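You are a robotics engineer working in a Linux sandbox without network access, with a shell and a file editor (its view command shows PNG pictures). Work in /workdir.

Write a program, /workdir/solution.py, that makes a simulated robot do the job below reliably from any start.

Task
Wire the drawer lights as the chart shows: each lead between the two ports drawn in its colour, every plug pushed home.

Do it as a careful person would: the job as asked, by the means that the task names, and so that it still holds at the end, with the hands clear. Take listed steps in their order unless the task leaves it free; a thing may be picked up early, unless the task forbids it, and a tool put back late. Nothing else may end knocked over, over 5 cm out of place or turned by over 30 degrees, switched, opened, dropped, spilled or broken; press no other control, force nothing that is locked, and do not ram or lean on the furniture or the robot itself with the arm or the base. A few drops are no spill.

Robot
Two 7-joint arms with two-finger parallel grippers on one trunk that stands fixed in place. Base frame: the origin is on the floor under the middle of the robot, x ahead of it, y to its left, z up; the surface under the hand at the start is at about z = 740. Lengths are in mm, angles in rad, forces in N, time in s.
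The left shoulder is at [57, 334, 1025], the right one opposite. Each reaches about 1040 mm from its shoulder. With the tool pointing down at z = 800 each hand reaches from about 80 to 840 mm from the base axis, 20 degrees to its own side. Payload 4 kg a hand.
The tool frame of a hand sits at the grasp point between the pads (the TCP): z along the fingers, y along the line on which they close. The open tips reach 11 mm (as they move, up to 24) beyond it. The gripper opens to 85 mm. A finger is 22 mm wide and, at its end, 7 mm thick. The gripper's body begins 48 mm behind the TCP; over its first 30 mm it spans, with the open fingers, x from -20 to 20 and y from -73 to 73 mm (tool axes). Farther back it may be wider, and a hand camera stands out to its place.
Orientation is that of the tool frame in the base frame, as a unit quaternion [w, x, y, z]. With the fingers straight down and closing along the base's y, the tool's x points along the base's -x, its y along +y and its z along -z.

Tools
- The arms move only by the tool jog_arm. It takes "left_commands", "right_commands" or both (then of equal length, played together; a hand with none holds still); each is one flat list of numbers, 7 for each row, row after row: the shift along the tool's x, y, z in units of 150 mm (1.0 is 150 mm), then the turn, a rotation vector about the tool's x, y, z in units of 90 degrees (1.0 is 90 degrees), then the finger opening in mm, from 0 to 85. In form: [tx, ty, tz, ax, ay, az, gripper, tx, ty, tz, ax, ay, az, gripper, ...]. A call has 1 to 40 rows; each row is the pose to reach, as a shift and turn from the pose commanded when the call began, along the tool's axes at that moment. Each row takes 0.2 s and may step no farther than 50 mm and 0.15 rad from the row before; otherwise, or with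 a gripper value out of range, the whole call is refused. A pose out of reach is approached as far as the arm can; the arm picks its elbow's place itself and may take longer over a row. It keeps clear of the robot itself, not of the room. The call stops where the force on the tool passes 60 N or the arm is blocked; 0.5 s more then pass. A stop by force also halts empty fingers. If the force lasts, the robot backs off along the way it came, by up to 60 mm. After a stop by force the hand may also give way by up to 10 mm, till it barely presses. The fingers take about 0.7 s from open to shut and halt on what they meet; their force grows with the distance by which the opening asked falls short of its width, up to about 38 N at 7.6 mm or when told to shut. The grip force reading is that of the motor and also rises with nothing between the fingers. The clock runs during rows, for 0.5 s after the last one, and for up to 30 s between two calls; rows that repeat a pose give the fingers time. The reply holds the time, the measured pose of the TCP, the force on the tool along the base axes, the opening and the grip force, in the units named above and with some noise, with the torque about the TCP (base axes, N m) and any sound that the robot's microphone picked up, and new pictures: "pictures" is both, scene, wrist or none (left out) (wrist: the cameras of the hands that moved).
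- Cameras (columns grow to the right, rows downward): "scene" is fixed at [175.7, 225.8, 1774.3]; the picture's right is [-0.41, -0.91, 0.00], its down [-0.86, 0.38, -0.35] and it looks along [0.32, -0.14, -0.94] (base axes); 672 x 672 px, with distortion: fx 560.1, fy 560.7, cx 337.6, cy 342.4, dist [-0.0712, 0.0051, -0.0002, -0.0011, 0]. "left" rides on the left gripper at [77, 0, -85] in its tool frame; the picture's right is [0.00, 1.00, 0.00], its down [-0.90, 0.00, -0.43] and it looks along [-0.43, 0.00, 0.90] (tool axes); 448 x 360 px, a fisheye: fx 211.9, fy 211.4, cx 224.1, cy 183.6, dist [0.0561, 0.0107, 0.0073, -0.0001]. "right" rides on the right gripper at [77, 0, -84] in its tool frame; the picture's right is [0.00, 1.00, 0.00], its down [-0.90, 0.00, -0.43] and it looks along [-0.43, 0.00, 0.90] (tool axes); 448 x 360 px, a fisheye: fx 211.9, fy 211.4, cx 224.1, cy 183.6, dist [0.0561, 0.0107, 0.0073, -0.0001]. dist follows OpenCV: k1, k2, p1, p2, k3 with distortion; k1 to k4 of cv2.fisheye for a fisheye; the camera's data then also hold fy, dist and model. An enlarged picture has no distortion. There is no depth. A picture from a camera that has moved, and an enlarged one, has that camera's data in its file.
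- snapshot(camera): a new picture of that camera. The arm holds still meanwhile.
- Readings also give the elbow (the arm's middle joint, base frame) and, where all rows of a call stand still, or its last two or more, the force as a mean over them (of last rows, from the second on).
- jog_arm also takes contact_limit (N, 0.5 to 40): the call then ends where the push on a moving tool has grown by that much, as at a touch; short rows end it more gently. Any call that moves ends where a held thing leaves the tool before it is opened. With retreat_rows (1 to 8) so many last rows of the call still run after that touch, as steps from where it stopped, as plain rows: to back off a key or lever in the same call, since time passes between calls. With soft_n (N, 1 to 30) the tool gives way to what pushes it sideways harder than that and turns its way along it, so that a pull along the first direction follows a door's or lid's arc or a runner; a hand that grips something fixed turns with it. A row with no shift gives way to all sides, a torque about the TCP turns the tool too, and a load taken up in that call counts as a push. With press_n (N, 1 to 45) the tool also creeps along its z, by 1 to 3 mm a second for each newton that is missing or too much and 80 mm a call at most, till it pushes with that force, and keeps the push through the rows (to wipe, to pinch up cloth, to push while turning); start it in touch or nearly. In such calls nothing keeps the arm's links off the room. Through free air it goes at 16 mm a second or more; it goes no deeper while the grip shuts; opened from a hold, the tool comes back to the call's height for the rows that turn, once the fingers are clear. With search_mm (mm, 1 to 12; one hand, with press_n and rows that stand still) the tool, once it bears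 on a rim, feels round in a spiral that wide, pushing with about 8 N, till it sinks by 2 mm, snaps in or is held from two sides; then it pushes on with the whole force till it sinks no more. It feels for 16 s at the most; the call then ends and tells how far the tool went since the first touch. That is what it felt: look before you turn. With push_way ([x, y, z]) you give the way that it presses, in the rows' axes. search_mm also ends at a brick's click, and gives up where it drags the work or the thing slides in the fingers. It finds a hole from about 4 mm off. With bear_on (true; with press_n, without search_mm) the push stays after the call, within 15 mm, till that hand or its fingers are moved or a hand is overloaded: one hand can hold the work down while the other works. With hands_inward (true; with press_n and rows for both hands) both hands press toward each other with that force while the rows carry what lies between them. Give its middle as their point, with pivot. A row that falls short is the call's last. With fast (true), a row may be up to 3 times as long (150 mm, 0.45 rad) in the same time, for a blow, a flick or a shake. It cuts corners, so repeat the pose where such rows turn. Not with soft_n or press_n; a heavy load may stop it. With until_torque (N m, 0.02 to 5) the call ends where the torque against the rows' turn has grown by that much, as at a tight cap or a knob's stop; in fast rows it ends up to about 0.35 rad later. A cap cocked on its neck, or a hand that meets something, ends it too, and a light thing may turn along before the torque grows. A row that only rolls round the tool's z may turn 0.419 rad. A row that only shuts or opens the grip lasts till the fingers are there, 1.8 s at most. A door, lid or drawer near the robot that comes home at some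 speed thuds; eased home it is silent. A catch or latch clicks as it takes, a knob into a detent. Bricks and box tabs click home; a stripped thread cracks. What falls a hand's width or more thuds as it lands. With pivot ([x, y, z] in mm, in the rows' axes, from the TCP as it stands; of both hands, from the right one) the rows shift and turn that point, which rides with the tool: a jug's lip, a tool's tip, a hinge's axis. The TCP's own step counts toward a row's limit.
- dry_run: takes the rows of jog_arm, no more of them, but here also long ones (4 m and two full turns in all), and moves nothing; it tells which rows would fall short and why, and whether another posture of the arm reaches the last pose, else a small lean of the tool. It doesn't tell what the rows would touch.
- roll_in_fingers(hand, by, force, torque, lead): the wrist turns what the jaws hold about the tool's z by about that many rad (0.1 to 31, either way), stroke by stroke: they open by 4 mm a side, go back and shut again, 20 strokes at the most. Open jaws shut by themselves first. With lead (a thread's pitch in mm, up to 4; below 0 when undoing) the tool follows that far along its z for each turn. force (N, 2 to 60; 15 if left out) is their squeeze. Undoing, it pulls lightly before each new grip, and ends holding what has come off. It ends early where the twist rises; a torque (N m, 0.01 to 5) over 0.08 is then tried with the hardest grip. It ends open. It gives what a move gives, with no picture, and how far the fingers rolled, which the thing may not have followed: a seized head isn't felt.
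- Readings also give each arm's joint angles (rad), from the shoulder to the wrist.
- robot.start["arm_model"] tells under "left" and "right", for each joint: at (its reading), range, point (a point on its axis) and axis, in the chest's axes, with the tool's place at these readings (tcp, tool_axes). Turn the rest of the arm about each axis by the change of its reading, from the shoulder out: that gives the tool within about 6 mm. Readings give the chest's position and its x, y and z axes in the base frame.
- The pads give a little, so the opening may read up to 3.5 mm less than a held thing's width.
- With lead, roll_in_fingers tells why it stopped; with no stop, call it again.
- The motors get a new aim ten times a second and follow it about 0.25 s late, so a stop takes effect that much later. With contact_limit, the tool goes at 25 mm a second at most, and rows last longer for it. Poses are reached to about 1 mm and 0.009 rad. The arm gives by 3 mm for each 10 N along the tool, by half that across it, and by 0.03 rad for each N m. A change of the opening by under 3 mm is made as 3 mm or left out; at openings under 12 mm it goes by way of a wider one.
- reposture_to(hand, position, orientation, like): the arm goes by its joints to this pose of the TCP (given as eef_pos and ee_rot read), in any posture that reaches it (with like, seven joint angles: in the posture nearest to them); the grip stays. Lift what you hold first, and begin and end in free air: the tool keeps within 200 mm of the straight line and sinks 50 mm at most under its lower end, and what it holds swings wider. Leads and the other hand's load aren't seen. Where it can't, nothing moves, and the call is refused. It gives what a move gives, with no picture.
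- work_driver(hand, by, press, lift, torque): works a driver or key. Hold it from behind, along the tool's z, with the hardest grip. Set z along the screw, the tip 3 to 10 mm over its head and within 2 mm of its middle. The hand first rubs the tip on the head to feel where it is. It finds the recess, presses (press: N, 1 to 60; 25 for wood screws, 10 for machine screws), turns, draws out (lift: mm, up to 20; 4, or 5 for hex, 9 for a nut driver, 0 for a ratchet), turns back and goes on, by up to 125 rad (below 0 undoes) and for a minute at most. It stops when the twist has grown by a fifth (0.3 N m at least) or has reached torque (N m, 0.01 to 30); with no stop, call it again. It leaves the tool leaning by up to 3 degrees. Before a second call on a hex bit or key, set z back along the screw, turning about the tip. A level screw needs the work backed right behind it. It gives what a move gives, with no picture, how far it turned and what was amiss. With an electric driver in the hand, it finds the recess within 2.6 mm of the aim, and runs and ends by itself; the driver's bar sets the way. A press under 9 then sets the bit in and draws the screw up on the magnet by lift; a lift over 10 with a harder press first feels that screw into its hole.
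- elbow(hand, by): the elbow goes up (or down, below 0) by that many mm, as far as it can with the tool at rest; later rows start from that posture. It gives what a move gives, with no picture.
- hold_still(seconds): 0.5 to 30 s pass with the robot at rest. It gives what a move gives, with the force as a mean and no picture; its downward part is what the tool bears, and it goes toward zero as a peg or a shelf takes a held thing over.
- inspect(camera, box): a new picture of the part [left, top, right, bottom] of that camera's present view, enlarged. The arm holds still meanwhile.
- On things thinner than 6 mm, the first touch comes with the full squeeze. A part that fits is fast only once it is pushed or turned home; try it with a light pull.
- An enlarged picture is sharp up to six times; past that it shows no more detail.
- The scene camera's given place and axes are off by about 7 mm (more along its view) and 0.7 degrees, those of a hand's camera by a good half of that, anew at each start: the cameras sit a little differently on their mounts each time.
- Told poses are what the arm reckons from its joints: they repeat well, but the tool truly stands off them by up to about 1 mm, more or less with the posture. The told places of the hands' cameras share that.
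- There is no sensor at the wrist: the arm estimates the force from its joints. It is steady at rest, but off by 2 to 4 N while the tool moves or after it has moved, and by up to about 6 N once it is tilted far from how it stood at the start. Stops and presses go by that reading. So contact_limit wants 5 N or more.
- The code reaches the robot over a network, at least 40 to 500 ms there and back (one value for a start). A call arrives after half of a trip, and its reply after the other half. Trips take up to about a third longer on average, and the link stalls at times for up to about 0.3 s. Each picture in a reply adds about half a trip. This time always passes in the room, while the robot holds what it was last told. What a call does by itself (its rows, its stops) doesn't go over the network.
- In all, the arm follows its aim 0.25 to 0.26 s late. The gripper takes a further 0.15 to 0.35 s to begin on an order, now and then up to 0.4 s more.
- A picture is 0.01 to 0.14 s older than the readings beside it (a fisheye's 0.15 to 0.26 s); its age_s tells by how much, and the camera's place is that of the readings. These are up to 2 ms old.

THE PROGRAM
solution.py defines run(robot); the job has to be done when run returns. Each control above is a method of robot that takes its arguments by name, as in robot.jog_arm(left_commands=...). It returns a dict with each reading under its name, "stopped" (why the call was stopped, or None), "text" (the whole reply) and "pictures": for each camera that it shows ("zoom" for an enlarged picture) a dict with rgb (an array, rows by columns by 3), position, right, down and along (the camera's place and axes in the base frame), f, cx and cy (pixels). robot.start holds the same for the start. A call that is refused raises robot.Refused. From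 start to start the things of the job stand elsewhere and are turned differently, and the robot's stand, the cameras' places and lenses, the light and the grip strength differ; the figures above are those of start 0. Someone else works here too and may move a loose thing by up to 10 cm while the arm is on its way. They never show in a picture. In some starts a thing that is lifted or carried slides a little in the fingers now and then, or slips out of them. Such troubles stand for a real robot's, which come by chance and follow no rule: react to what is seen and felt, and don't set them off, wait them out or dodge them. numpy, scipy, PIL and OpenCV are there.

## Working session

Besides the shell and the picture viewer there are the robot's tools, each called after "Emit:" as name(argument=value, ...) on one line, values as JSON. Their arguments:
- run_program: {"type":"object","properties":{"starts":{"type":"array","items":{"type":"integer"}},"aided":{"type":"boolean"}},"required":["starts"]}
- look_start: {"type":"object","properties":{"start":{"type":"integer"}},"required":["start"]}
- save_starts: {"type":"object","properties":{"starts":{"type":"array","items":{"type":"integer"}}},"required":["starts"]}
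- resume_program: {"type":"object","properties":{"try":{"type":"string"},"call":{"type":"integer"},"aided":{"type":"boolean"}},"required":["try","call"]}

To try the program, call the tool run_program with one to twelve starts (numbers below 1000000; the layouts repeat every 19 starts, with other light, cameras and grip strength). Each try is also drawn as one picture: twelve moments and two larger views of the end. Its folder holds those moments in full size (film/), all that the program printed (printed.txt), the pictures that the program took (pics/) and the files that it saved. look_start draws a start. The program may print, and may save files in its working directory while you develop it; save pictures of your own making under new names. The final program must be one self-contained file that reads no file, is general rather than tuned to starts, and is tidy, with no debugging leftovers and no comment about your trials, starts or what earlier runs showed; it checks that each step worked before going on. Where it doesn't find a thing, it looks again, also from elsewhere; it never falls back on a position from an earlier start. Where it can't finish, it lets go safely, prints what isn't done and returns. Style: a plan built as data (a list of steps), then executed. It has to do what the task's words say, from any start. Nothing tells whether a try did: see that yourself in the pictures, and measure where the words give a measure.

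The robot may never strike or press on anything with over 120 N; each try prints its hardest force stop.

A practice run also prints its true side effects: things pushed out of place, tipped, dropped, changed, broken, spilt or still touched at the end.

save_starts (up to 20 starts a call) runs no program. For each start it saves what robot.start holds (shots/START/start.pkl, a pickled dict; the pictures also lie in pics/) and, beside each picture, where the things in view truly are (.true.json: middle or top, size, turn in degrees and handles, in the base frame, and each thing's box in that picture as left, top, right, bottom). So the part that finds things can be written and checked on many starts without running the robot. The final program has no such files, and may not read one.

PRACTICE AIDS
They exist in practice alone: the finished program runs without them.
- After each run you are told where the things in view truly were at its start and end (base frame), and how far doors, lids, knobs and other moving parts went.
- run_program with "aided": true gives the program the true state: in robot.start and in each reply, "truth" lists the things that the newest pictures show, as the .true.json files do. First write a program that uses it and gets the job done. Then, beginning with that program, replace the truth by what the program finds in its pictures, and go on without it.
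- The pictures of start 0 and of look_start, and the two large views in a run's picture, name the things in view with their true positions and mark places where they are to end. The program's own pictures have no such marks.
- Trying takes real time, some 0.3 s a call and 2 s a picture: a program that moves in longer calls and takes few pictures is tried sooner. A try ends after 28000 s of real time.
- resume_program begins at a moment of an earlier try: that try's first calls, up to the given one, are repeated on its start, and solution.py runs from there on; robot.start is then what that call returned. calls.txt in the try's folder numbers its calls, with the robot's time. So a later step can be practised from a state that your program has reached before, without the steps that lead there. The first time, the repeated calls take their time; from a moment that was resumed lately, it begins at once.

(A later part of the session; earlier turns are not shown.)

```bash
cd /workdir; cat e9.py e10.py resume.sh build.sh dev_rec.py sub.py; grep -n "STEP\|take\|:" runs/022_start30/dev.txt | cut -c1-200 | head -80
```

```text
def experiment(scene):
    scene.snags=Counter()
    scene.earlier=_load2(STATE0).cables
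    _JOB[:]=[scene]
    execute(scene,[Step("freeing", clear_span, ('black',), 7), Step("second", plug_in, ('black',2), 3)])
    scene.look_over(-250.0)
def _load2(b):
    return _load(b,types.SimpleNamespace(Refused=Exception,hold_still=lambda **k:None))
STATE0= b'eJzNnX94W3d975VECVoQmSha0S2+oA3TCeZ1GjWdLhh8KB5VGydR2iRVUhN93dqJEkSiJk6rdC4VjZuqIFq10wXRuiB2s05wfUGj3h6VeeRsmE5tXdCGAUGV5LDp4R5abZzeGXbGFfSe7+scl7K2rpdnz7PbP1795PV5n885ts4vyZKddf/3N37YxX+3FkN595HRA6li3n21/J8UGw4fObD/wKFi/sJDxz6UPn5J4obDR8Yv+dCx1MSB0SNHRo8X897EkfEbDh86OnHk2A0TxT8s5teTLOZfdWjMjvxhcbPrjuL71lxfvLN4dTG0ec3mdXcUk578+rGJ4+lxucjafZHiXTm7uy6/ZqC4devWq56z/gObXRPF6+96X+BHrbdUH95wUrn2tV86d+MXrlH+/KdfDP+P38kpRaudX3d89OZicn1+w9EbRlOjR6ypSf/7PJ+94/Dmp/eUTxdPWrPzGw4cunn0yFgx+arkRrlJSe8LN8hvreLaH94z89xzPxr84MbD71gcuvy0y/mPVXhS4/smXmHA2KtZcHB50C8NWD8xen1qvJh8g9w0tv5Ndyr2pq1PHz4ycbT4AetbvvbQhPUIxKx/y3++/KrGv7n5ivKvnFQe3v2VS5976FblqCt1Orz87bAet9FD+8etxzDvlpu9wiavNOfo+J3F5KXJ/hU3ZMcHfu9nUc9JxbtUz3/vJxnlyDc/sTDjDEgO3FpMvuf8ll3Vyq/c/frQm6wBk2O9P/3axTcpg8o9jzz+/E5xZHysuPIGrLT8qjYg/oPcn+5+1UkllHX91esvvlG59+fej64JO1/9yMorX2nZVa3854nOQ/utQ+JE+VfDBz+XUh76wFrD9/w+cHw8lTp88yt8A1Yasapt2Pm2gX95zfqTyvin92586Jnrlb//+Cc6b3C+iLz7+tSx8VfYgpUGrGoLfvDWkfm7rS9hPHBv+h+COxXzL9asf83yd2H9/iPj44c4ma23zmXJlQ6FVz3whUzC2hnuylzivf0tO5Xv3Xn7m0KXOI/lCl/Bo7Vf8X3FfVJ5b+2fF4d6diq/ZmSfftbZgGOr+Qo2Vo/82WetHeHvfva7nW/rfUr1dW8+3fltZ8V/YG178sGXX/j2137W/WFrq5/YvWni2h/2Kd+5RKusW8VW37t1aN/XrG/b9z67c2yXtdKcOf6tb/32v2Orhwq3adPWgIsu/Mvf7733Xar5js093eUVf+wVtvovZ3/y4AXWl/zjz932+e985F3qzwcv/Zd//Z1X3uonPuh5829aKx28/adauvwu9dnfuuG9P//3bPVPGlf4z1q7W+ZPfvj6b+7frg54b5zsXV7xA6+w1Q+L8N2PWQtfNfdI+/DYdnXvtT+4+8vhV97qyHsT9/8fa7k/ue+/bL7sg9vVi/7q/x64+9+z1bEHjvr+1hrw4DXlff3fv05d870PPnfb8lG2IX3sSDrFcbbCtq80YlXH2ZbX3f/Gr1gDNr3tzQcfvuQGtXPyDfeFl7dh/fWp0Rs++AqbsNKEVW3C3ZWTf32XNeD7bzn8javCKfXH5TNr7ln+/j+78spXWnZVK3917oE7fs8a4Dv6pZEPXHFEXXvq118z5ww4uGaNvIVaaf0rLS7XP55ff/MBecW6x1rMtXlN4dhJ68YgeTg1flSevpLvOf/r0Hmduc7vmnF+5/nzu0Cf5z3Jed0Knd8Z6fzOvud3HhlPPrjiHrLiGfe8zhrneZye1+nhPM/J53U0nue19rzuK8aP5dcfPjI2fsR66AY4iySfTf5B8mPJkeQD1hOB9anDh4+O80zgUutZQerYfuo/ePmVvWbw726PfuWEsimcHiq/+xL1xN9M/uzw1Xe+wiau9MyHc+PBz1ibJlc98vJDHjtrfPvnsRPK2v/9x3/73TtvV1a36jXDonnH6/5p8AM/PfCdC5761uDLr3qFr3r+tpS49aETivjD0rH/dsngKle9+q/62Zcf8ul/8rqf+PkJ5ekjJ/78rU/EV7nqh999z/q3zz4zOPPI0X1L67TzW3XlsvDNf/7oCSX47FsePrB5xypX/aHIxK/u8/3T4AVPnPjMuzvfOr/HevMPt+34SuWE8tia/3ry21/NrnLVI0/97uW7pn40+Hj/627tCT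26wmP9sZcf8o1v/El8KnG78skrH//uxnh6lau++dLjb1dv/9Fg5b6LXh0YfnSFr3qFVV/94K+frVl79ls/8f79z/3e0f/wVT+wwkX3uSeOXjkypWz4yEf3H35mcpXH9eof6xVWvTb7kb/9ytwJ5aD3+J/Nfvim/+hTin3We9k5H/2tHz6ZuP/Dyu6p9m3pLelVrt3Zw04v73Hnu/bHf/LApn/1n1CSn3/DY1Nbj65y7Uc/Nf3Or9aeGdyWiOQvNM/927WP5zfcIF8Lsm/sXnyUbfnM2s3rThaTr82v3ff2X7w0lvy1l3hh7PIv/6rLNSA+LBZHFTgEo3AYxuAOh7dbjFPHqUeoR6gFtaAeox5z6pMWk5gkJolJUaeo09Rp6gnqCaf+qMUMJoPJYCapJ6mz1FmnvtviFGYKM4XJUeeo89R5p77PYgFTwBQwReoidYm6RD1NPe3Un7BYxpQxZcwpzCnMKcfcb7GCr+Ar+Ap+Bj+Dn8HPOP7TFqt0q3SrdKt0q3Rn6c7SnaU7S3fW6f6RxRqZGpkamRqZGpmak3nI4hzJOZJzJOdIzpGcIzlHUiWpklRJqiRVkipJleQ8yXmS8yTnSc6TnCc57yQ/b7FOsk6yTrJOsk6yTrJOcoHkAskFkgskF0gukFwg2SDZINkg2SDZINkg2XCSX7C4SH6R/CL5RfKL5BfJL5JfJN8k2STZJNkk2STZJNkk2SLZItki2SLZItki2SKpkdRIaiQ1khpJjaRGsk2yTbJNsk2yTbJNsu0kv2RRJ6mT1EnqJHWSOkmdZIdMh0yHTIdMh0wyEdttHbMJYTEitLg8hxhxefZoxOXZQ1Lfe4GctvdCeBF8I/wNeDF8G7zEorF3A9wIN8EL4IXwIvhG+BvwYvg2aE94O7wMvtOiubebkFxLvQFuhJvgBfBCeAl8O7wM2hPeAy+36EosJSS7cC1mA3wnfA+0k++36El0EpJLsAsvx9vdqyz6Eu2EZAcuwffj7e5WiwEyATIBfMDxV1sMJloJyTbswK142Q3RDdEN4UOO32UxTDdMN0w3TDdMN0I3QjeCj+AVvIJX8Ao+io/io/goPoaP4WP4mOP3WIzTjdON043TjdMVdAVdQVfQFXSTdJN0k/gkPo1P49N8T9J003QzdDN0M3QzdDN0s/gsPovP4nP4HD6Hzzl+r8UC3QLdAo9jgUyBTIFMiW6JbglfwpfxZXwZX8ZX8BV8hf2nQrfidK+3WMVX8VV8FV+jrlGr1KpT77NYZ2adZev4Or6Bb+Ab7OENug2ne9Bik0yTTJNMk0yTTJOMRkYjo5HR6Gp0dbo6XZ2uTld3uofk8UvGIGOQMcgYZAwyJhmTjEnGpGvSdQmOVsHRKjhaxUEou268G+/Gux1/RB6bdD10PXQ9dD10vXS9dL14L96H9+F9eB/ej/fj/Xg/PoAP4ANiAzwE7e5NFnvI9JDpIdNDpodMD5kg3SDdIN0g3SDdXrq9dHvxvfgQPoQP4UP4Pnwfvk9shEeg3b1Fnh/IhMmEyYTJhMmEyfTT7afbT7efbj/dCN0I3Qg+gh/AD+AHxCZ4E5Rdha5CV6Gr0FWcrn0fuxFugjfBW8Qv7m83wk3wAngTvEX84u53I9wEL4C3iF/cFW+Em+AF8Bbxi7vlTfACeItYvn+O4+P4OD7u3D9vgreI5Ttq4dw/2/fMF4nl++eUuBBKk6ZOU09QTzi1vD5mMBlMBjOJmcRMYrLUWeop6imnltfWHCaHyWHy1HnqAnXBqeVVuIgpYoqYEqaEKWGmqaepy9Rlp5ZX8FMiCHthSMg75CDshdLMUM9QV6mr1LPUs07dJ+Q9bS8MQWnmMHOYOYyKUTGqY8JC3ov2whDsg9LX8XV8HV/HL+AX8Av4Bcf3C3lXGYS9MAT7YBjamYiQ95NB2AtDsA+GYT+UySbJJskmySbJJskmySbJFskWyRbJFskWyRbJlpMcEPKuMgh7YQj2wTDshxEo823ybfJt8m3ybfJt8m3ybfI6SZ2kTlInqZPUSeokOyQ7JDskOyQ7JDskOyQNkgZJg6RB0iBpkDRILpFcIrlEconkEsklkkskTZImSZOkSdIkaZI0naRisUuyS7JLskuyS7JLskvSNRqCfTAM+2EEDkCZdJNxk3GTcZNxk7HfJfHiVxJcvADgv+t9LvuHwC9+jeBZXiM4GFvrct11+UOvdbnMva5H5S2uax6qMAsVeSvregzW4aNwHqowCxV5Q+t6Aj4OH4N1+Ki8lXUtwCfg4/AxeRObXZB02XwCPi5vX6UP4oP4UML1pKT0IXwYE8ZEEtknJV1QGgWjYKLUUepYwvV1yaxdPylvNaWJYwS1oE5SJ6nT1GnqDHWG2iMkvdAH/TAAe2AQ9jrkq6AOUfdR91GHqcPU/d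T91BHqCPUA9QC1Qq0s1wvyMifNEGYIE8VEMVHMMPUwdYw6Rr2Degd1nDpOPUI9Qi2oxXK9IC9V0oxhxjBJTBKTxKQwKUwKk8akMWnMBGYCM4HJYDKYDGYSM4mZxGQxWUwWM4WZwkxhcpgcJofJU+epC9QF6iJ1kbpEXaKepp6mLlOXqU9Rn3JquZdWMBVMBTODmcHMYKqYKqaKmcXMYmYxNUwNU8PMYeYwcxgVo2JUzDxmHjPvGHk01fF1fB1fxy/gF/AL+AV8g+9Yg26DboNuY7n7mLwYycwimUUyi2QWySySaZJpkmmSaZJpkmmSaZFpkWmRaZFpkWktZ+ryoiOTGkmNpEZSI6mR1Ei2SbZJtkm2SbZJtkm2SeokdZI6SZ2kTlInqZPskOyQ7JDskOyQ7JDskDRIGiQNkgZJg6RB0iC5RHKJ5BLJJZJLJJdILpE0SZokTZImSZOkSdIk2SXZJdkl2SXZJdkl2SXpGpVJ16hMWrXNJ+Dj8DFYlxcdmXSTdJN0k3STdJN0k/SQ8ZDxkPGQ8ZDxkPGS8ZLxkvGS8ZKxrjtD8P0wCq+EV3GtGYLvh1F4JbS7m+Ew150r4VVwM8Rnh7n6QKfewpVomKuPXW/hugOdeitXny1cfbZy3dnCNciut3L1gbJWqBXqKHV0ud7GdWcr1yAoTRwTx8QxglpQJ6mT1Gnq9HK9jSvRVq5Kdr1NvmQhTRaTxeSoc9QF6gJ1ibpEXaYuU1eoK9RV6ip1jbpGrVKr1HXWWMfUMQ1MA9PANDFNTBOjYTSMTq1TG9QGtUltUruE/C65RBZK48a4MW6Mh9pD7aX2UvuofdR+aj91gDqwXG/jqr1V0mXX27iCb5V02fU2ruZbuZrb9Tau5lDWfdR91GHq8HId45q+jes7lCaCiWAimAHMAGYAo2AUjIIZwgxhhjBR6ij1MPUwdYw6Rr2DpXZgdmDimDgmjhnBjGBGMAIjMAIzhhnDjGGSmCQmiUlhUpgUJo1JY9KYCcwEZgKTwWQwGcwkZhIziclispgsZgozhZnC5DA5TA6Tx+QxeUwBU8AUMEVMEVPElDAlTAkzjZnGTGPKmDKmjDmFOYU5halgKpgKZgYzg5nBVDFVTBUzi5nFzGJqmBqmhpnDzGHmMCr7p4pX8arjlRj3CVu5N9hGDV142a3TrdOt063TrS93Y9w5bOVuYRs1dOEVuxvjPmErdxGQ8wDJBskGyYaTVGPcM2zljgLK/CL5RfKL5BfJL5Jvkm+Sb5Jvkm+Sb5Jvkm+Sb5FvkW+Rb5FvkW+Rb5FvkdfIa+Q18hp5jbxGXiOvkW+Tb5Nvk2+Tb5Nvk2+Tb5PXyevkdfI6eZ28Tl4nr5PvkO+Q75DvkO+Q75DvkO+QN8gb5A3yBnmDvEHeIG+QXyK/RH6J/BL5JfJL5JfIL5E3yZvkTfImeZO8Sd4kb5Lvku+S75Lvku+S75Lvku+St+49tnJ/Ajn/j2ahi64CZd5Nxk3GTcZNxk3GTaZPqDy3Unnuo/KsR+VZicozEZX7QJXngyrPAVWe/ak871O+IenUPPuTJoPJYLKYLCaLyWFymBymgClgStQl6nJC/YakAqWpYCqYCqaKqWKqmBqmhqlhVIyKUTF1TB1TxzQwDUwD08Q0MU2MhtEwGkan1qkNaoPapDaX66/L67I0LqHa9dfldVkaN8aN8WA8GA/Gi/FivBgfxofxYfzUfuoAdWC55rm2ND2YHkwQE8QEMb2YXkwvJoQJYUKYPurlvUXW9j7TT91PHaGOUA9QD1Ar1Ar1EPUQdfRFe90Oe0+DI1DAMZh8wZ7Zgvb7zF/8cs7FL3w5p+11uSKJ2Fl5ExqFCozA8Fl5Q5qGSShgHMZgFCowAu2lQjAIA2e5mYUZmIZJKGAchmAQ2kv5zsob3hzMwgxMwwC0M56z8kAswBzMQh+0u66z8jAtwQL0QNubZ+ThWz4rWYIuKH06UTkrWYa2Mc7IQ9mEss461M/Iw9eAdq2dkQdx7axkFeoY2zfPyMNadkt0S/gSvowv48v4suMbZ+SBLrsVuhV8xfH1M/Kgl90q3Sq+iq/ha/gavuZ49Yw8DciuSlfFq/g6vo6v4+vL/ow8Mchug24D38A38U18k+9hk26TrkZXo6vR1TE6RscYGANjOKZ6hvqMPIXIrknXpGvSNem6hPQuUYFVjPRuvBvvxrsdXz4jTzCy66Hroeuh66Hrpeul66Xrpeul66Pro+uj66Pro+un66frF2W7xstugG6AbgAfwPdgesj34HvwQXwQH8QHHV86I09XsttLt5duL91euiG6IbohuiG6Ibp9dPvo9tHtoxtmC8N0w/gwvh/fj+/H9+Mj+Ag+go/gB/AD+AH8AF7BK3gFr+CH8EP4IfwQPirkox+lG8VH8cP4Yf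wwfhgfw8fwMXwMb51cz0rWYAUjfRwfx8fxcfwIfgQ/gh/BC1E/y4kZVjDSj+HH8GP4MXwSn8Qn8Ul8SjTOStahNGlMGpPGTGAmMBOYjGielWxAaSYxk5hJTBaTxWQdIx/xKfwUfgo/hc8J7axkE5Yx0ufxeXwen8cX8AV8AV/AF/FFfBFfxJeELs94dEt0S3Sn8dP4aUwZU8aUMaeEcVZShxqUvoKv4CuYGcwMZgZTFaY8K+Kr+Crf/yrdWbqzdGcxNUwNUyNZw8/h5/Bz+Dm89eTpnKTsqngVP4+fx8/j5x0vvxt14TnHkycoM3UydTJ1MgtkFsgs0F2gu0C3QbdBt8H5p0GmQaZBZlH4zkl6YBVTgWVoZwryLE2ySbIpOJ+Tb5Jvkm+Sbzr53Bl5AyKXarFUi6VaLNViqRZLtViqxVItltJE4JykD3J1YCmNpTSW0lhKYymNpdos1WapNku1WarNUm2WarNUm6XaLKWL4DnJAPTBGr4KK7AMS7AA5bIdETonGYQB6IM1ulVYgWVYggUoJxhMMJhgMMFgWYNlDZY1WNZgWYNll0T4HD+NhEEYgDW6VViBZViCclmTZU2WNVnWZFmTZU2WNVnWZFmTZU2WtZ5mneMnkzAMQzAIA7BGsgorsAxLUM6xnn6d4+eWMAxDMAgDsEaSK/UoV/DRMixBOcc9Gj3HEzUYgWEYgkEYgDXyXN+Z5maam2lupnmY5mGah2kepnmY5mGah2ke5niY42GOhzne0dg5yShUYASGYQjKOT6SPpI+kj6SPpI+kj6SfpJ+kn6SfpJ+kn6SfpKB0TiMwShUYASGocz3kOwh2UOyh2QPyR6SPSSDJIMkgySDJIMkgySDJHtHBYzDGIxCBUagzIdIhkiGSIZIhkiGSIZI9pHsI9lHso9kH8k+kmEyYTJhMmEyYTJhMv34frz9UeEXPxna+8InQ/2bXC6xNz9iXbT3FuE0PAVn4Cycg/NwAS5aTO6dhFMwD4twGp6CM3AWzsF5uADtOS3YtpjeOwEn4RTMwxa0Mx24ZDGzNwUn4CTsQLvbtZjdOwZTcAIuQbvr/oB1kd87MiI5BlOwC+2u12KBTIFMAV/Al/buGJEcgWPQjbe7fotlMmUyZXwZX8FX8BV8BV/FV/FVx/RYrOFr+Bq+hlfxKl7Fq/j63uERyR1wBPrxstug26DboNug26DbpNuk28Q38Rpew2t4Da/jdbyO1/EG3sAbeANv4k28iTfxrsTQiOQw3AH9eNn10PXQ9SS8GD+UXR9dH10fXR/dAD6AD+AD+CA+iA/ig/hQYmBEcggOQy9edsN0w3TDdMN0w3QjdCN0I3QjdCN0FboKXSXhxnih7EbpRulG6UbpxvAxfAwfw8fxcXwcH8cLvMALvMAn8Ul8Ep/Ep/FpfBqfxmfwGXwGn8Fn8Vl8Fp/F5/A5fA6fwxfwBXwBX8CX8CV8CV/Cl/FlfBlfxlfwFXwFX8FX8VV8le95lW6Vbo1ujW4NX8OreBWv4lV8HV/H1/F1fAPfwDfwDXwT38Q3E13oxsuuRlejq9HV6Gp0dbo6XZ2uTtfAG3gDb+BNvIk38SbeJaR3CY4d0YXSu/FuvBvvxntEvzyC6HroesQS7EKZ8ZLxkvGS8ZLxkvHR9dH10fXR9dH10/XT9dP10/XTDdAN0A3gA/gefA++B9+DD4o+2A8HYAcuQZnpJdNLppdML5leMiG6IbohuiG6Ibp9ohf2wX44ADtQZsJ0w3TDdMN0w3T76fbT7Rdt2IGyG6EboRuhG6E7gB/AD+AH8ApewSt4BT+EH8IP4YfwUbY/SjdKN0o3SneY7jDdYbrDogXbUGZiZGJkYnRjdGN0d9DdQXcH3R104/g4Po6P40fwI/gR/Ahe4AVe4AV+TPTAXtgHW1B2k3STdJN0k3STdFN0U3RTdFNiEbYg9wzCD3tgL+yDi5C7C5ITJCdITpCcIDlBcoLkBMkMyQzJDMkMyQzf4YxYgIuwBeVSk8IL/bAH9sI+2A8X4CJsQblsVrihF/phD+yFfbAfLsBF2IJywhQTppgwxYQpJkwxYYoJU0yYEvNwAS7CFrTnyL0ix7Qc03JMyzEtx7Qc03JMy4k5OA8X4CJswTaUM/PMzDMzz8w8M/PMzDMzz8w8M/PMzDMzz8w8M/PMzDOzwMwCMwvMLDCzwMwCMwvMLDCzwMwCMwvMLDCzwMwCM4vMLDKzyMwiM4vMLDKzyMwiM4vMLDKzyMwiM4vMLDKzxMwSM0vMLDGzxMwSM0vMLDGzxMwSM0vMLDGzxMwSM6eZOc3MaWZOM3OamdPMnGbmNDOnmTnNzGlmTjNzmpnTzCwL8zpJN7UX+mEP7IV9sB/OwXm4ABdhC7ahnHxKGNfxbgBqD/TBAAzCEKxBFdZhAz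ahNsILY9fxTgJqD/TBAAzCEKzCGlRhHTZgE8qZM8ycYeYMM2eYOcPMGWbOMHOGmTPMnGHmDDNnmDnDzBlmVplWZVqVaVWmVZlWZU6VOVXmVJlTZU6VOVXmzJKcJTlLcpbkLMlZkrMkayRrJGskayRrJGsk5+jO4efwc3j7lwK9+MnlG9e94Mnl7AUuVzQhP/kYTfDJx4RrNz/fgsHd8gZWjUs2oAYN6KLrg3YyDJXd8va2HJesQhU2oAYN6CMZhGFoLxuD8lOZIlGIS5ZhFapQoRuDdjK9W94mp+O8zQwWYBmm+aSn7KbppulmEgKmofTZRAwKKH0uocAYlL6QCEMFSl/ClDDlRBBKU0n4YBBKU8VUMbWEC/qgNCpGxdQT2rW8FS0ub2Bl3aBuJtRrJaXRqDVqPVGG0hjUBrWZyMIylMYlslAaN7XbqeV3ySPEtbz9DJah9F68F2/VGOl9eB/eh/fh/Xg/3i9itoGyGxDKtZICKpgYlJkeuj10e+j20A3ig/igCNsGym6vCF7Lj8WhgEF8GMpkiEyITEj4bANlpo9uH90+4cL4bL9b3kLKbphumG6Ybr9wXSsZhHLf7qfbTzdCN0I3QjdCdwA/gB/AKBgFMyS0Xbwd7lp5eyjrKPUw9TB1TKi7JDXomDg/N9olqUGOPkwcExdV20B5VI7QHaE7QneErhDlXfzcCHIM0hV0x+iO0R2jO0Y3iU/ik6JgGyi7KZHdxU+PYAEju2l8Gm/VmAKU3QkhdvHmOli2azxHMd0M3YzgWKaboTtJd5LuJN1Julmh7JIUNjGyO4Wfwk+JGEZAzgYiuEtSgcKu8ZwfSObJ5Mnk6ebpFvAFfEFwDqFboFsUrl2SQajYNT4MZbJEpkSmRLdEd1poO3kL3y7JIPThORfRLdO1iPFB2T1F9xTdU3RP0bUusDu5nELZteprqeNcKndyYYTyrDJDd4ZulW6VbpVzSJVMlcysKO/k0gc1WMbLTI1ujW6Ns0eNbo3unMju5KdZUIVZvMyodFW6Kl2V84BKZl6InbxREJahYnsoM3UydTJ1MnUydTILQtkpKWAWlmHQ7kKZbJBskGyQbJBscJw2yDfIL4rgTt4WCAXMwjKUR+UiSy2yVFO4dvLpOahAAbOwDOXR12TZJss2WbYltB28UXAnn6qDChQwC8s2d/GmHahBFxPkHI05GnM05mjM0ZijMUdjjsZxpzFNY5rGNI1pbea0mdNmTps5bea0mdNmTpsjos0R12Zmm5ltZraZ2WamLtQdkhqUk3Um60zWmawzWWeyzmSdyTqTdSbrTNaZrDO5w+QOkztM7jC5w+QOkztM7nAMdpjcYXKHyR0md5jcYbLBTIOZBjMNZhrMNJhpMNPgGDSYbDDZYLLBZIPJBpMNJi+J8g7e4gg1KOcvMX+J+UvMX2L+EvOXmL/E/CXmLzF/iflLzF9ivsl8k/km803mm8w3mW8y3+QYN5lvMt9kvsl8k/km803md5ncZXKXyV0md5ncZXKXyV2O8S7zu8zvMr/L/C7zu8zvMt81mt3BT++gCjUo57tGg1CBApahCjXoYk4QKlDYk6Fci5u1uFmLm7W4WYubtbhZi5u1uJnvZr6b+W7mu5nvZr6b+W7me5jsYbKHyR4me5jsYbKHyVYSlqEKNehiThAqUM73MtPLTC8zvcz0MtPLNC/TvEzzMs3LNC/TvEzzMs1H3kfeR95H3kfeR95H3k/GT8ZPxk/GTyaACWDqicx1kjlYghVYg/Xr5B1yFMZhEmZgDpZgBdagvVQT6lA+aW4mQjACozAOkzAD67AJdWgvK59wawnPdZIBGIIRGIUmtJPyqbme0PdImlAuq7OszrI6Sd1JyifxRqK+R7IJdWhCuaxB0nCS8um+majtkazDJtShn66dkS8JuERpD+9IgzVYhz10ZcYtcnskS7ACa7CHrp2RLy14RGaPZA6WYC9edr0ivkcyCTMwB3vpyoxPRPdIxmESZmAvXZnxi8geySiMw1687AZEaI9kBEZhL152e0Rgj2QIRmAv3n4x27NHMgBDUHZ7hclzCtntpdvL195LNyR0nlOYUGZCdEPOC9hNnlPo0IR+vMyERZ1nFk2oQy/eD2WmX9R4flGHTejGe6FMRkSFZx81WIdyr4uQjJAcIDNAZoDuAF1F5Hg+UoIVKPdwhcwQ3SG6Q3SHRBOvQ5mJiox8DYFklGRU1PFNKJPDZIbJDIsapg5lJkY3JirUNSi7O0QOlmAFym5cZGAOyu6IiMMkzEDZFSICozAOZWZMBGAIRqDMJIU8spLCQx2AMpMS8ghK0U3RTdFNC3l8pemm6U5wdExwHE3QnaCb4djJ0M3QneQYmcRP4rMcEVl8Fj/F/j+Fn8Ln2OdzHB05ujm6efb2PN083Q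L7cIH9vEC3QLfIPlykW6RbpFti/yyxD5fIlMhMs0dNs+9Ns5dOk5wmWWavKLNflUmWSZZJnhJZWIBlWIXqbvn8Ig2zsABlZgY/g3/+l06/+PWt+gvfPFH1uVy9POeu8IGMGViFsw7ldabGBzXmoOpQXnPmhWs73MX737bDXbzPbRf38vPcxW+ntu/T57mX305t333Pc5++ndq+j57nvns7tX0vPA/te9h5qHLXOQ+pNftelftQ6Tt4g9qgXqJeojapTeoudZfaun+Z585lO/ca89xlbOe+YB5u56o+z/U8xpUfyu+Jn3sBP/cXAe4OApiAY7j3T8jfK6Mn7N98I39fi8JvYRnih4tRKPix3JhD+YO3JHWSOkUmRZ2mTlNPUGfgJD9KzIphaNfyN9BMYaYwU/yGmyl8jt+4k8PkHCN/h02e3wCUp5unm6db4PcVFegW6BaZWeS3MRXpFumW2J4S3ZLgN2ORKZGZpjtNd1q0MfyWLHwZf0oo0OTFawWavOhs8pJxhJeDw9DgZd8QNHipNwCDUPp5XgKe5yXgeV5ETo5WrTWmRuNQwBpUE3JPtj8qJD/vIPj8QpJPKCT5REOazyykMRk+m5DBZDBZ3uWe5VMJWbpZulmnm4FyZo5MjkyOTI5MjkzOychPXhRIFkgW8AXHCxiHwZZkAPqgB7qg8RSfYoCNp+TrsvL9wyUmlJhQ4nMiJT4nYrHFa7cwAsMwBIMwAH3QA13QYL5mr+UpPgEh3wnM/DLzy3wOpcznUCzfwkMFRmAYhmAQBqAPeqALGqxFs9cF1af4hMVZPmgFIzAMQ1C0JOMwBqNQgREYhiEYhAHogx7oggZr1Oz1QnsbqrD8FJ/skO9e5tGssj1VtqfK9lT5NE2VT8pUE5mWZBomoYBxGINRqMAIDMMQDMIA9EEPdEGD7dHsrYJya2sJ+b7uGttZYztrbFuNbauxbTU+p1NLVFqSZViCBZiDWZiBaZiEAsZhDEahAiMwDEMwCAPQBz3QBQ22WYPyq1DZfpXtV9lala1V+fSQmtBaZGAD1qEKa7AKK7AMS7AAczALMzANk1DAOIzBKFRgBIZhCAZhAPqg/OrqfBV1voo6W17n8011PsFk1dAkaUAdavaysAHrUIU1WIUVWIbyq2uwrgZrabCWBp+KaiRCMAgD0Ac90AVNJhhQhxps2pNhHaqwBuWWNFlvk/U2WW+T9Tb51FUzEYNRqMAIDMMQDMIA9EEPdEGTtRhQt9fYkldkuV6N9WqsV2O9GuvV+PSWxqe0ND51pSV4T3uC97QneE97gnfCJ7IwA9MwCQWMwxiMQgVGYBiGYBDKLdfZb3X2W51HX2c7dbZTZzt1tlNnO3W2U2c7dT7tpfO5LZ2t1dlana3V2VqdrdXZWp2t1dlana01OCMZHPUGR73B9hhsj8H2GGyPwdoN1m6wdoO1G6zX5GplcrY3OQObnPFM5pvMN5lvsqzJsi4hl3KJHMzCDExCAeMwBqNQgRFoz5HfATfT3ExzM83NNLdIwyQUMA5jUM70sKyHZT0s62FZL74HBmGvQ/kdDlGHqPtgGPbzvvp+p5aPQoQ6Qj1APeDU8tFRqBWnlo/UEPUQdZQ66tTyERymHnZq+WjGqGPUOxzKxzdOHXdquWeOUI84tdxLBUZghGPkfjuGGcOMYZLUSaeWe3UKk8KkHCP38zQmjUljJjATmAnHyGMhg8lgMo6RR8ckZhIziclispgsZop6ijpHnXPqAJTnhzwmjylQF5xadovUReqSQ3lUTlNPO7U8t5Spy04tzzOnMKcwpxwjzzwVfAVfwVccr0N5tpyhO0N3hu4M3Rm6VbpVulW6VbpVp9uE8sw2S3KW5CzJWZKzJGdJzpKskayRrJGskayRrJGsOUl59p7jc1tz5OfIz5GfIz9Hfo78HHmVpEpSJamSVEmqJFUnKa8L8yTnSc6TnCc5T3Ke5LyT5FrGZ8HqLFVnqTpL1VmqzlJ1lqqzVN1ZSl53FsgvkF8gv0B+gfwC+QXyC+QbJBskGyQbJBskGyQbJBf5fNki+UXyi+QXyS+SXyS/SL7Jsdwk2STZJNkk2STZJNki2SLTItMi0yLTcjLyyq6R1Ei2qducH3Q+a6ZjdEwH08F0MAbGwCxRL1Gb1CZ1l7pLbT135tNAsnZTe6B31ANdfFLGw6dgfNDD51x8fIbFx+dTAtDHJ1ACfLokCAN8iiTofCrkWN6zb/RA6tiR8aP2X79ZzR+quO2jH5wI/P4J5Uuvv+wj933ixv/ov5Hxn/OnIjxjh49dP7HvWKp4TzH/qgOHEsnRQ2NFtuWYtVH83dZDox8aLybfk3cfPTA2Xrxi0LBn5NeNHvhQkb8ctPxXhF52O946cs9f/9h1XHlme+2NdzyXsf8/WLC3nj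9Z+vyWyT9Zaivfgw+6O5/67OAL1C+lrC8g795/5EC6eIVymbNN65Pj8o+o5l/N/98ZPHpoNF3Mr//Q4WOHXuqPM26wty/8Lb9LUda5lInf+eINN+4wB9+0cMXO75/ZoP7z4E9DRe9fnt533cwfxd/dPP3qL+rfuOR447T99yeTh+U35tKDn15r7zwv++XbG3dc+aX/K/aXf8Xy1/TiQn6BnqPJw8dS8k84vdL4LfZYY0K5/1PWf+sKzl/JTI0f4k+B5D3pw0cPTBw4fGiFUfvkf4/eojy5YP3Xc0Dh33vudf4M3yv9jcvffl/PM39/2Tud3cwYHH37zvDbPnep8+0aO3zzSqt+2HvjzMee6gzaQ952+rtf/5dr/uGPnxq0Vz2aOnxo/wpLL6e7n3v277Zcr5x2ptmrXrPP2kUOTsqv6cn82hsy1r9S6y6V/1n/Om79a98/O//aJ/91MGUn3WMHjr7Ul+u21xm8/+bpP3rzIzODv1m+q/r9H94x+JmBvsX7f3Cr8xVcZK/b2vfGxlPWwbXvwNHk+PFxa28c3T+eOGodSF8bnPzHe5NH8+uO7L/+xavZklyzRV2z2XWnXNnBuLWPceb6lRusw/HIaGJ0pQeiX341r7tGcZXkrvDIaSEfxh/sUNmiVy9PyFinv5eYsfzLYaPOw/n899L5Hp9efniXH6nl77nzcA8u55YfUU651h548AHri0g+eHDa+t8Vp53TyMEHpVzFQfTWtaG1G3tuV77wsyvnv3z6RnXXN5/5/ccevfsF55DL33XZ6P9sfeL0C04YH7/h6d/6x0999oVq3XdiZ55eVtYhdrAqN0fpdzbnT61/5V3Fgw+vfanT8fIJ497sZU9fNv3dwUffm/7xzNjSYM/f1/q1sTcoH3/NjbsHfv3x0/Pv6b99zyOPDt636Qs3XrP/i3wLDn55lV/pvzldqKs/XRz86ktu9fLgT/HfFvvoXppQX3iiOPj4WvvvdK/mNMGA/pvsLfSNqfzbf98qTxP3PXFb9PStW54/Tdj70VWDqzpNNB7e/eNHvtdxzi3XnL64feLTT35+taeJ5fTyrupM41A9qLMj/P93nvj6Jz++7dy7xg7+5KUe3Jc+TRzsrrgjHL/YN//VztXKJz/Z7tlx67dPh/mydnJ+OLhu3Usu+vxpIfClzz3+F+uvHnzHw3/8jr+wvneTPU8f/5vPP3X60wPlovybXP/rI7/2dPVr7xv07v7Ob37Bf83yw7v8SJ1efgTtv097snjJ/wMXPy22'
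def side_view(scene):
    return scene.left.zoom_ahead(-130,-130,130,130)
def experiment(scene):
    scene.snags=Counter(); scene.earlier=dict(scene.cables); rail=scene.rail
    plugs,flat=scene.find(COL)
    plug=(max if LEFT else min)(plugs,key=lambda p:p.at[1])
    move=min((m for m in Planner(scene,COL).removals(plug) if m.grasp.arm is scene.right),key=lambda m:m.cost)
    print(move.target,[(*p.at.round().tolist(),*np.round(p[1:]).tolist()) for p in move.way])
    scene.left.travel(Pose(np.array([520.,170.,960.]),-90.,55.))
    arm=scene.right; scene.in_hand=COL
    pick(move.grasp,plug,rail)
    start=arm.aim
    for part in (0.3,0.55,0.8,1.0):
        arm.feel_along([start.toward(move.way[1],part)],SNAG); side_view(scene)
    arm.feel_along(move.way[2:3],SNAG); side_view(scene)
    arm.feel_along(move.way[3:],SNAG); side_view(scene)
    lay_down(arm,rail)
    scene.left.park()
    scene.look_over(-300.0)
# resume.sh RUN CALL experiment.py
cd /workdir; python -c "
import pickle,base64
print('STATE=',base64.b64encode(pickle.load(open('runs/$1/states.pkl','rb'))[$2]))" > /tmp/state.py; cat $3 >> /tmp/state.py; sh build.sh /tmp/state.py
cd /workdir; cat src/[a-h]_*.py > lib.py; cat src/[a-h]_*.py $1 dev_rec.py > solution.py; python -c "import ast;ast.parse(open('solution.py').read())"


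import zlib,pickle,builtins,base64,copy,sys,types
def _dump(job):
    d={k:v for k,v in job.__dict__.items() if k not in('left','right','arms','Refused')}
    def plain(v):
        if isinstance(v,Rail): return ('Rail',plain(v.__dict__))
        if isinstance(v,tuple) and hasattr(v,'_fields'): return ('nt',type(v).__name__,[plain(x) for x in v])
        if isinstance(v,list): return [plain(x) for x in v]
        if isinstance(v,dict): return {k:plain(x) for k,x in v.items()}
        if isinstance(v,np.ndarray) and v.ndim==2 and len(v)>20: return v.round().astype(np.float16)
        return copy.deepcopy(v)
    arms=[{k:(dict(v,rgb=np.zeros(v['rgb'].shape[:2]+(0,))) if k=='lens' else v) for k,v in a.__dict__.items() if k not in('robot','reply')} for a in job.arms]
    return pickle.dumps((plain(d),plain(arms)))
def _load(blob,robot):
    def back(v):
        if isinstance(v,tuple) and v[:1]==('Rail',):
            r=Rail.__new__(Rail); r.__dict__.update(back(v[1])); return r
        if isinstance(v,tuple) and v[:1]==('nt',): return globals()[v[1]](*[back(x) for x in v[2]])
        if isinstance(v,list): return [back(x) for x in v]
        if isinstance(v,dict): return {k:back(x) for k,x in v.items()}
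        if isinstance(v,np.ndarray) and v.dtype==np.float16: return v.astype(float)
        return v
    d,arms=map(back,pickle.loads(zlib.decompress(base64.b64decode(blob))))
    job=Scene.__new__(Scene); job.__dict__.update(d); job.arms=[]; job.Refused=robot.Refused
    for s in arms:
        a=Arm.__new__(Arm); a.__dict__.update(s); a.robot=robot; job.arms.append(a)
    job.left,job.right=job.arms; _JOB[:]=[job]
    r=robot.hold_still(seconds=0.5)
    for a in job.arms: a.reply=r
    return job
_JOB=[]
_init=Scene.__init__
def _init2(s,r): _init(s,r); _JOB[:]=[s]
Scene.__init__=_init2
class _Rec:
    def __init__(s,r): s.r=r; s.start=r.start; s.Refused=r.Refused; s.log=[('start',{},s.strip(r.start))]; s.states={}
    def strip(s,r):
        r=dict(r); r['pictures']={k:{a:(b if a!='rgb' else cv2.imencode('.jpg',b,[1,96,cv2.IMWRITE_JPEG_SAMPLING_FACTOR,cv2.IMWRITE_JPEG_SAMPLING_FACTOR_444])[1]) for a,b in p.items()} for k,p in (r.get('pictures') or {}).items()}; return r
    def __getattr__(s,n):
        def f(**kw):
            if _JOB and n!='dry_run': s.states[len(s.log)-1]=zlib.compress(_dump(_JOB[0]))
            try: r=getattr(s.r,n)(**kw)
            except s.r.Refused as e:
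                s.log.append((n,kw,{'refused':str(e)})); raise
            s.log.append((n,kw,s.strip(r))); return r
        return f
_run=run
def run(robot):
    rec=_Rec(robot); globals()['REC']=rec
    def pr(*a,**k):
        builtins.print(f'[{len(rec.log)-1}]',*a,file=open('dev.txt','a'),**k)
        if str(a[0]).startswith(('Not done','All leads')): builtins.print(*a)
    globals()['print']=pr
    try: (experiment(_load(STATE,rec)) if 'STATE' in globals() else _run(rec))
    finally:
        pickle.dump(rec.log,open('rec.pkl','wb')); pickle.dump(rec.states,open('states.pkl','wb'))
def sub(f,a,b):
    f='/workdir/src/'+f; s=open(f).read(); assert s.count(a)==1,(f,a,s.count(a)); open(f,'w').write(s.replace(a,b))
def between(f,a,b,new):
    f='/workdir/src/'+f; s=open(f).read(); i=s.index(a); j=s.index(b,i) if b else len(s); open(f,'w').write(s[:i]+new+s[j:])
1:[0] STEP readying the arms
2:[8] STEP finding the ports with the left hand
7:[50] STEP finding the ports with the right hand
12:[90] STEP reading the chart
14:[93] STEP finding the leads
16:[107] STEP making room for the orange lead
18:[115]  take red  [587. 418. 746.] left [-0.  0.  0.] port None cost 5 clock 192.9 [(575.0, 419.0, 1190.0, -0.0, 8.0, 1.0), (625.0, 538.0, 1190.0, -0.0, 15.0, 5.0), (625.0, 538.0, 820.0, -0.0, 0.0, 
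25:[140] STEP the first orange plug
27:[144]  take orange  [655. 218. 746.] left [10.  0. -0.] port 0 cost 2 clock 277.8 [(575.0, 218.0, 1190.0, 10.0, 7.0, -3.0), (570.0, 375.0, 1190.0, -0.0, 0.0, 0.0), (570.0, 375.0, 1060.0, -0.0, 0.0,
36:[167]   push 20.0 tip [ 8.8 -0.1 -0.6] [-17.7, -1.6, 4.8] [ 0.  -0.6 -0.1] heard: snap 353.2
39:[172] STEP the second orange plug
41:[176]  take orange  [510. 349. 746.] left [-80.   0.  -0.] port 1 cost -3 clock 365.3 [(654.0, 399.0, 870.0, -0.0, 0.0, -0.0)]
50:[199]   push 20.0 tip [ 9.2 -0.3 -1. ] [-15.7, -0.4, 2.1] [ 0.1 -0.7  0. ] heard: snap 413.4
53:[204] STEP making room for the black lead
55:[212]  take green  [ 617. -281.  746.] right [-20.   0.   0.] port None cost 9 clock 433.6 [(575.0, -280.0, 1190.0, -20.0, 7.0, 4.0), (625.0, -362.0, 1190.0, -0.0, 16.0, -1.0), (625.0, -362.0, 820.
62:[239] STEP the first black plug
64:[243]  take black  [ 611. -309.  746.] right [30.  0.  0.] port 13 cost -1 clock 519.3 [(575.0, -310.0, 1190.0, 30.0, 7.0, -4.0), (525.0, -147.0, 1190.0, -0.0, 0.0, 0.0), (525.0, -147.0, 1060.0, -0
73:[268]   push 20.0 tip [ 8.2 -0.4 -1. ] [-14.0, -1.5, 2.7] [-0.2 -0.9 -0. ] heard: snap 598.2
76:[273] STEP the second black plug
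78:[277]  take black  [ 521. -191.  746.] right [130.   0.   0.] port 11 cost 5 clock 610.6 [(654.0, -153.0, 870.0, -0.0, 0.0, 0.0)]
87:[300]   push 20.0 tip [ 9.  -0.1 -0.2] [-18.1, -3.3, 6.2] [-0.1  3.8  0.2] heard: snap 659.3
90:[305] STEP making room for the purple lead
91:[308] STEP the first purple plug
93:[313]  take purple  [622. 122. 746.] left [-60.   6. -16.] port 10 cost 44 clock 679.9 [(575.0, 127.0, 1190.0, -60.0, 6.0, 5.0), (540.0, -151.0, 1190.0, -0.0, 23.0, -23.0), (540.0, -151.0, 1060.0, 
103:[338]   push 27.0 tip [11.3 -0.8 -3. ] [-19.1, 5.8, 0.8] [ -0.2   5.  -15.9] heard: snap 762.7
106:[343] STEP the second purple plug
108:[348]  take purple  [ 481. -179.  746.] right [-80.   0.   0.] port 12 cost 12 clock 780.2 [(654.0, -225.0, 870.0, -0.0, 0.0, 0.0)]
113:[362] the second purple plug: the fingers shut to 0 mm, not on the purple plug alone
115:[368]  take purple  [ 492. -206.  746.] right [-90.   0.   0.] port 12 cost 12 clock 821.3 [(654.0, -225.0, 870.0, -0.0, 0.0, 0.0)]
124:[390]   push 20.0 tip [ 7.8  0.  -1.1] [-14.6, -3.1, 3.9] [-0.1 -1.  -0.2] heard: snap 868.3
127:[395] STEP making room for the yellow lead
128:[399] STEP the first yellow plug
130:[403]  take yellow  [629.  31. 746.] left [-0.  0. -0.] port 4 cost 1 clock 888.5 [(575.0, 31.0, 1190.0, -0.0, 14.0, -8.0), (540.0, 69.0, 1190.0, -0.0, 7.0, -4.0), (540.0, 69.0, 1060.0, -0.0, 0.0,
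139:[425]   push 20.0 tip [ 9.4 -0.4 -1.8] [-15.8, 0.8, 2.8] [ 0.1 -0.9  0. ] heard: snap 959.2
142:[430] STEP the second yellow plug
144:[434]  take yellow  [483.  65. 746.] left [-100.    0.   -8.] port 7 cost 5 clock 971.6 [(654.0, 17.0, 870.0, -0.0, 0.0, -8.0)]
153:[457]   push 20.0 tip [ 9.  -0.3 -0.8] [-15.6, 3.2, 2.0] [ 0.2 -1.  -7.8] heard: snap 1021.4
156:[462] STEP making room for the blue lead
157:[465] STEP the first blue plug
159:[469]  take blue  [593. 307. 746.] left [-10.   0.  -0.] port 5 cost 1 clock 1037.6 [(575.0, 307.0, 1190.0, -10.0, 8.0, 1.0), (540.0, -9.0, 1190.0, -0.0, 13.0, -9.0), (540.0, -9.0, 1060.0, -0.0, 0
168:[494]   push 20.0 tip [ 9.  -0.1 -0.9] [-19.4, 4.2, 2.3] [-0.1 -0.3  0.5] heard: snap 1121.7
171:[499] STEP the second blue plug
173:[504]  take blue  [483. -10. 746.] right [-100.    0.    8.] port 8 cost 5 clock 1137.8 [(654.0, -30.0, 870.0, -0.0, 0.0, 8.0)]
182:[528]   push 20.0 tip [ 9.5 -0.  -1.2] [-13.5, -2.9, 1.4] [-0.  -0.3  7.9] heard: snap 1188.0
185:[533] STEP making room for the red lead
186:[537] STEP the first red plug
188:[541]  take red  [618. 592. 746.] left [10.  0. -0.] port 2 cost 0 clock 1209.2 [(575.0, 591.0, 1190.0, 10.0, 15.0, 5.0), (540.0, 195.0, 1190.0, -0.0, 0.0, -0.0), (540.0, 195.0, 1060.0, -0.0, 0.0,
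197:[565]   push 20.0 tip [ 9.2  0.1 -0.5] [-15.4, -1.1, 2.0] [-0.1 -0.5 -0. ] heard: snap 1295.4
200:[570] STEP the second red plug
202:[574]  take red  [480. 195. 746.] left [-100.    0.   -0.] port 3 cost 1 clock 1308.2 [(654.0, 274.0, 870.0, -0.0, 0.0, -0.0)]
211:[596]   push 20.0 tip [ 8.2 -0.2 -0.9] [-14.7, 0.4, 2.0] [-0.3 -0.7  0.2] heard: snap 1356.5
214:[601] STEP making room for the green lead
215:[604] STEP the first green plug
217:[609]  take green  [ 481. -286.  746.] right [-150.    0.    0.] port 9 cost 10 clock 1376.5 [(483.0, -285.0, 1190.0, -150.0, -0.0, 0.0), (540.0, 90.0, 1190.0, -0.0, 18.0, 16.0), (540.0, 90.0, 106
223:[625] the first green plug: the right arm met something on its way to [654. -70. 870.]
226:[637]  take green  [ 444. -293.  746.] right [-130.    0.    0.] port 9 cost 9 clock 1455.3 [(446.0, -291.0, 1190.0, -130.0, -0.0, 0.0), (540.0, 90.0, 1190.0, -0.0, 18.0, 16.0), (540.0, 90.0, 1060
232:[652] the first green plug: the right arm met something on its way to [654. -70. 870.]
235:[664]  take green  [ 416. -293.  746.] right [-100.    0.    0.] port 9 cost 9 clock 1529.5 [(416.0, -290.0, 1190.0, -100.0, -0.0, 0.0), (540.0, 90.0, 1190.0, -0.0, 18.0, 16.0), (540.0, 90.0, 1060
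241:[680] the first green plug: the right arm met something on its way to [654. -70. 870.]
244:[692]  take green  [ 478. -348.  746.] right [-150.    0.   24.] port 6 cost 17 clock 1601.1 [(480.0, -346.0, 1190.0, -150.0, -0.0, 0.0), (540.0, -75.0, 1190.0, -0.0, 7.0, 4.0), (540.0, -75.0, 106
250:[706] the first green plug: the right arm met something on its way to [654.  77. 870.]
253:[718]  take green  [ 460. -363.  746.] right [-110.    0.   24.] port 6 cost 13 clock 1668.3 [(461.0, -360.0, 1190.0, -110.0, -0.0, 0.0), (540.0, -75.0, 1190.0, -0.0, 7.0, 4.0), (540.0, -75.0, 106
259:[734] the first green plug: the right arm met something on its way to [654.  77. 870.]
262:[746]  take green  [ 426. -331.  746.] right [110.   0.  24.] port 6 cost 18 clock 1732.8 [(427.0, -334.0, 1190.0, 110.0, -0.0, -0.0), (540.0, -75.0, 1190.0, -0.0, 7.0, 4.0), (540.0, -75.0, 1060.0
268:[760] the first green plug: the right arm met something on its way to [654.  77. 870.]
271:[772]  take green  [ 563. -344.  746.] right [-0.  0.  0.] port 9 cost 8 clock 1801.1 [(560.0, -344.0, 1190.0, -0.0, 0.0, -0.0), (540.0, 90.0, 1190.0, -0.0, 18.0, 16.0), (540.0, 90.0, 1060.0, -0.0
277:[788] the first green plug: the right arm met something on its way to [654. -70. 870.]
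280:[800]  take green  [ 562. -331.  746.] right [20.  0. 24.] port 6 cost 40 clock 1866.1 [(559.0, -332.0, 1190.0, 20.0, 0.0, -0.0), (540.0, -75.0, 1190.0, -0.0, 7.0, 4.0), (540.0, -75.0, 1060.0, -0.
286:[815] the first green plug: the right arm met something on its way to [654.  77. 870.]
289:[827]  take green  [ 511. -420.  746.] right [170.   0.  24.] port 6 cost 28 clock 1931.5 [(514.0, -420.0, 1190.0, 170.0, -0.0, 0.0), (540.0, -75.0, 1190.0, -0.0, 7.0, 4.0), (540.0, -75.0, 1060.0,
295:[843] the first green plug: the right arm met something on its way to [654.  77. 870.]
298:[855]  take green  [ 514. -314.  746.] right [-20.   0.  24.] port 6 cost 12 clock 2006.2 [(511.0, -313.0, 1190.0, -20.0, 0.0, 0.0), (540.0, -75.0, 1190.0, -0.0, 7.0, 4.0), (540.0, -75.0, 1060.0, 
301:[861] the first green plug: the green plug could not be measured
302:[863] STEP the second green plug
304:[867]  take green  [ 506. -347.  746.] right [-10.   0.  24.] port 6 cost 11 clock 2028.6 [(503.0, -347.0, 1190.0, -10.0, 0.0, 0.0), (540.0, -75.0, 1190.0, -0.0, 7.0, 4.0), (540.0, -75.0, 1060.0, 
310:[883] the second green plug: the right arm met something on its way to [654.  77. 870.]
313:[895]  take green  [ 538. -423.  746.] right [170.   0.  24.] port 6 cost 25 clock 2091.9 [(541.0, -424.0, 1190.0, 170.0, -0.0, 0.0), (540.0, -75.0, 1190.0, -0.0, 7.0, 4.0), (540.0, -75.0, 1060.0,
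319:[911] the second green plug: the right arm met something on its way to [654.  77. 870.]
322:[923]  take green  [ 548. -380.  746.] right [-160.    0.    0.] port 9 cost 19 clock 2172.9 [(550.0, -379.0, 1190.0, -160.0, -0.0, 0.0), (540.0, 90.0, 1190.0, -0.0, 18.0, 16.0), (540.0, 90.0, 106
328:[939] the second green plug: the right arm met something on its way to [654. -70. 870.]
```

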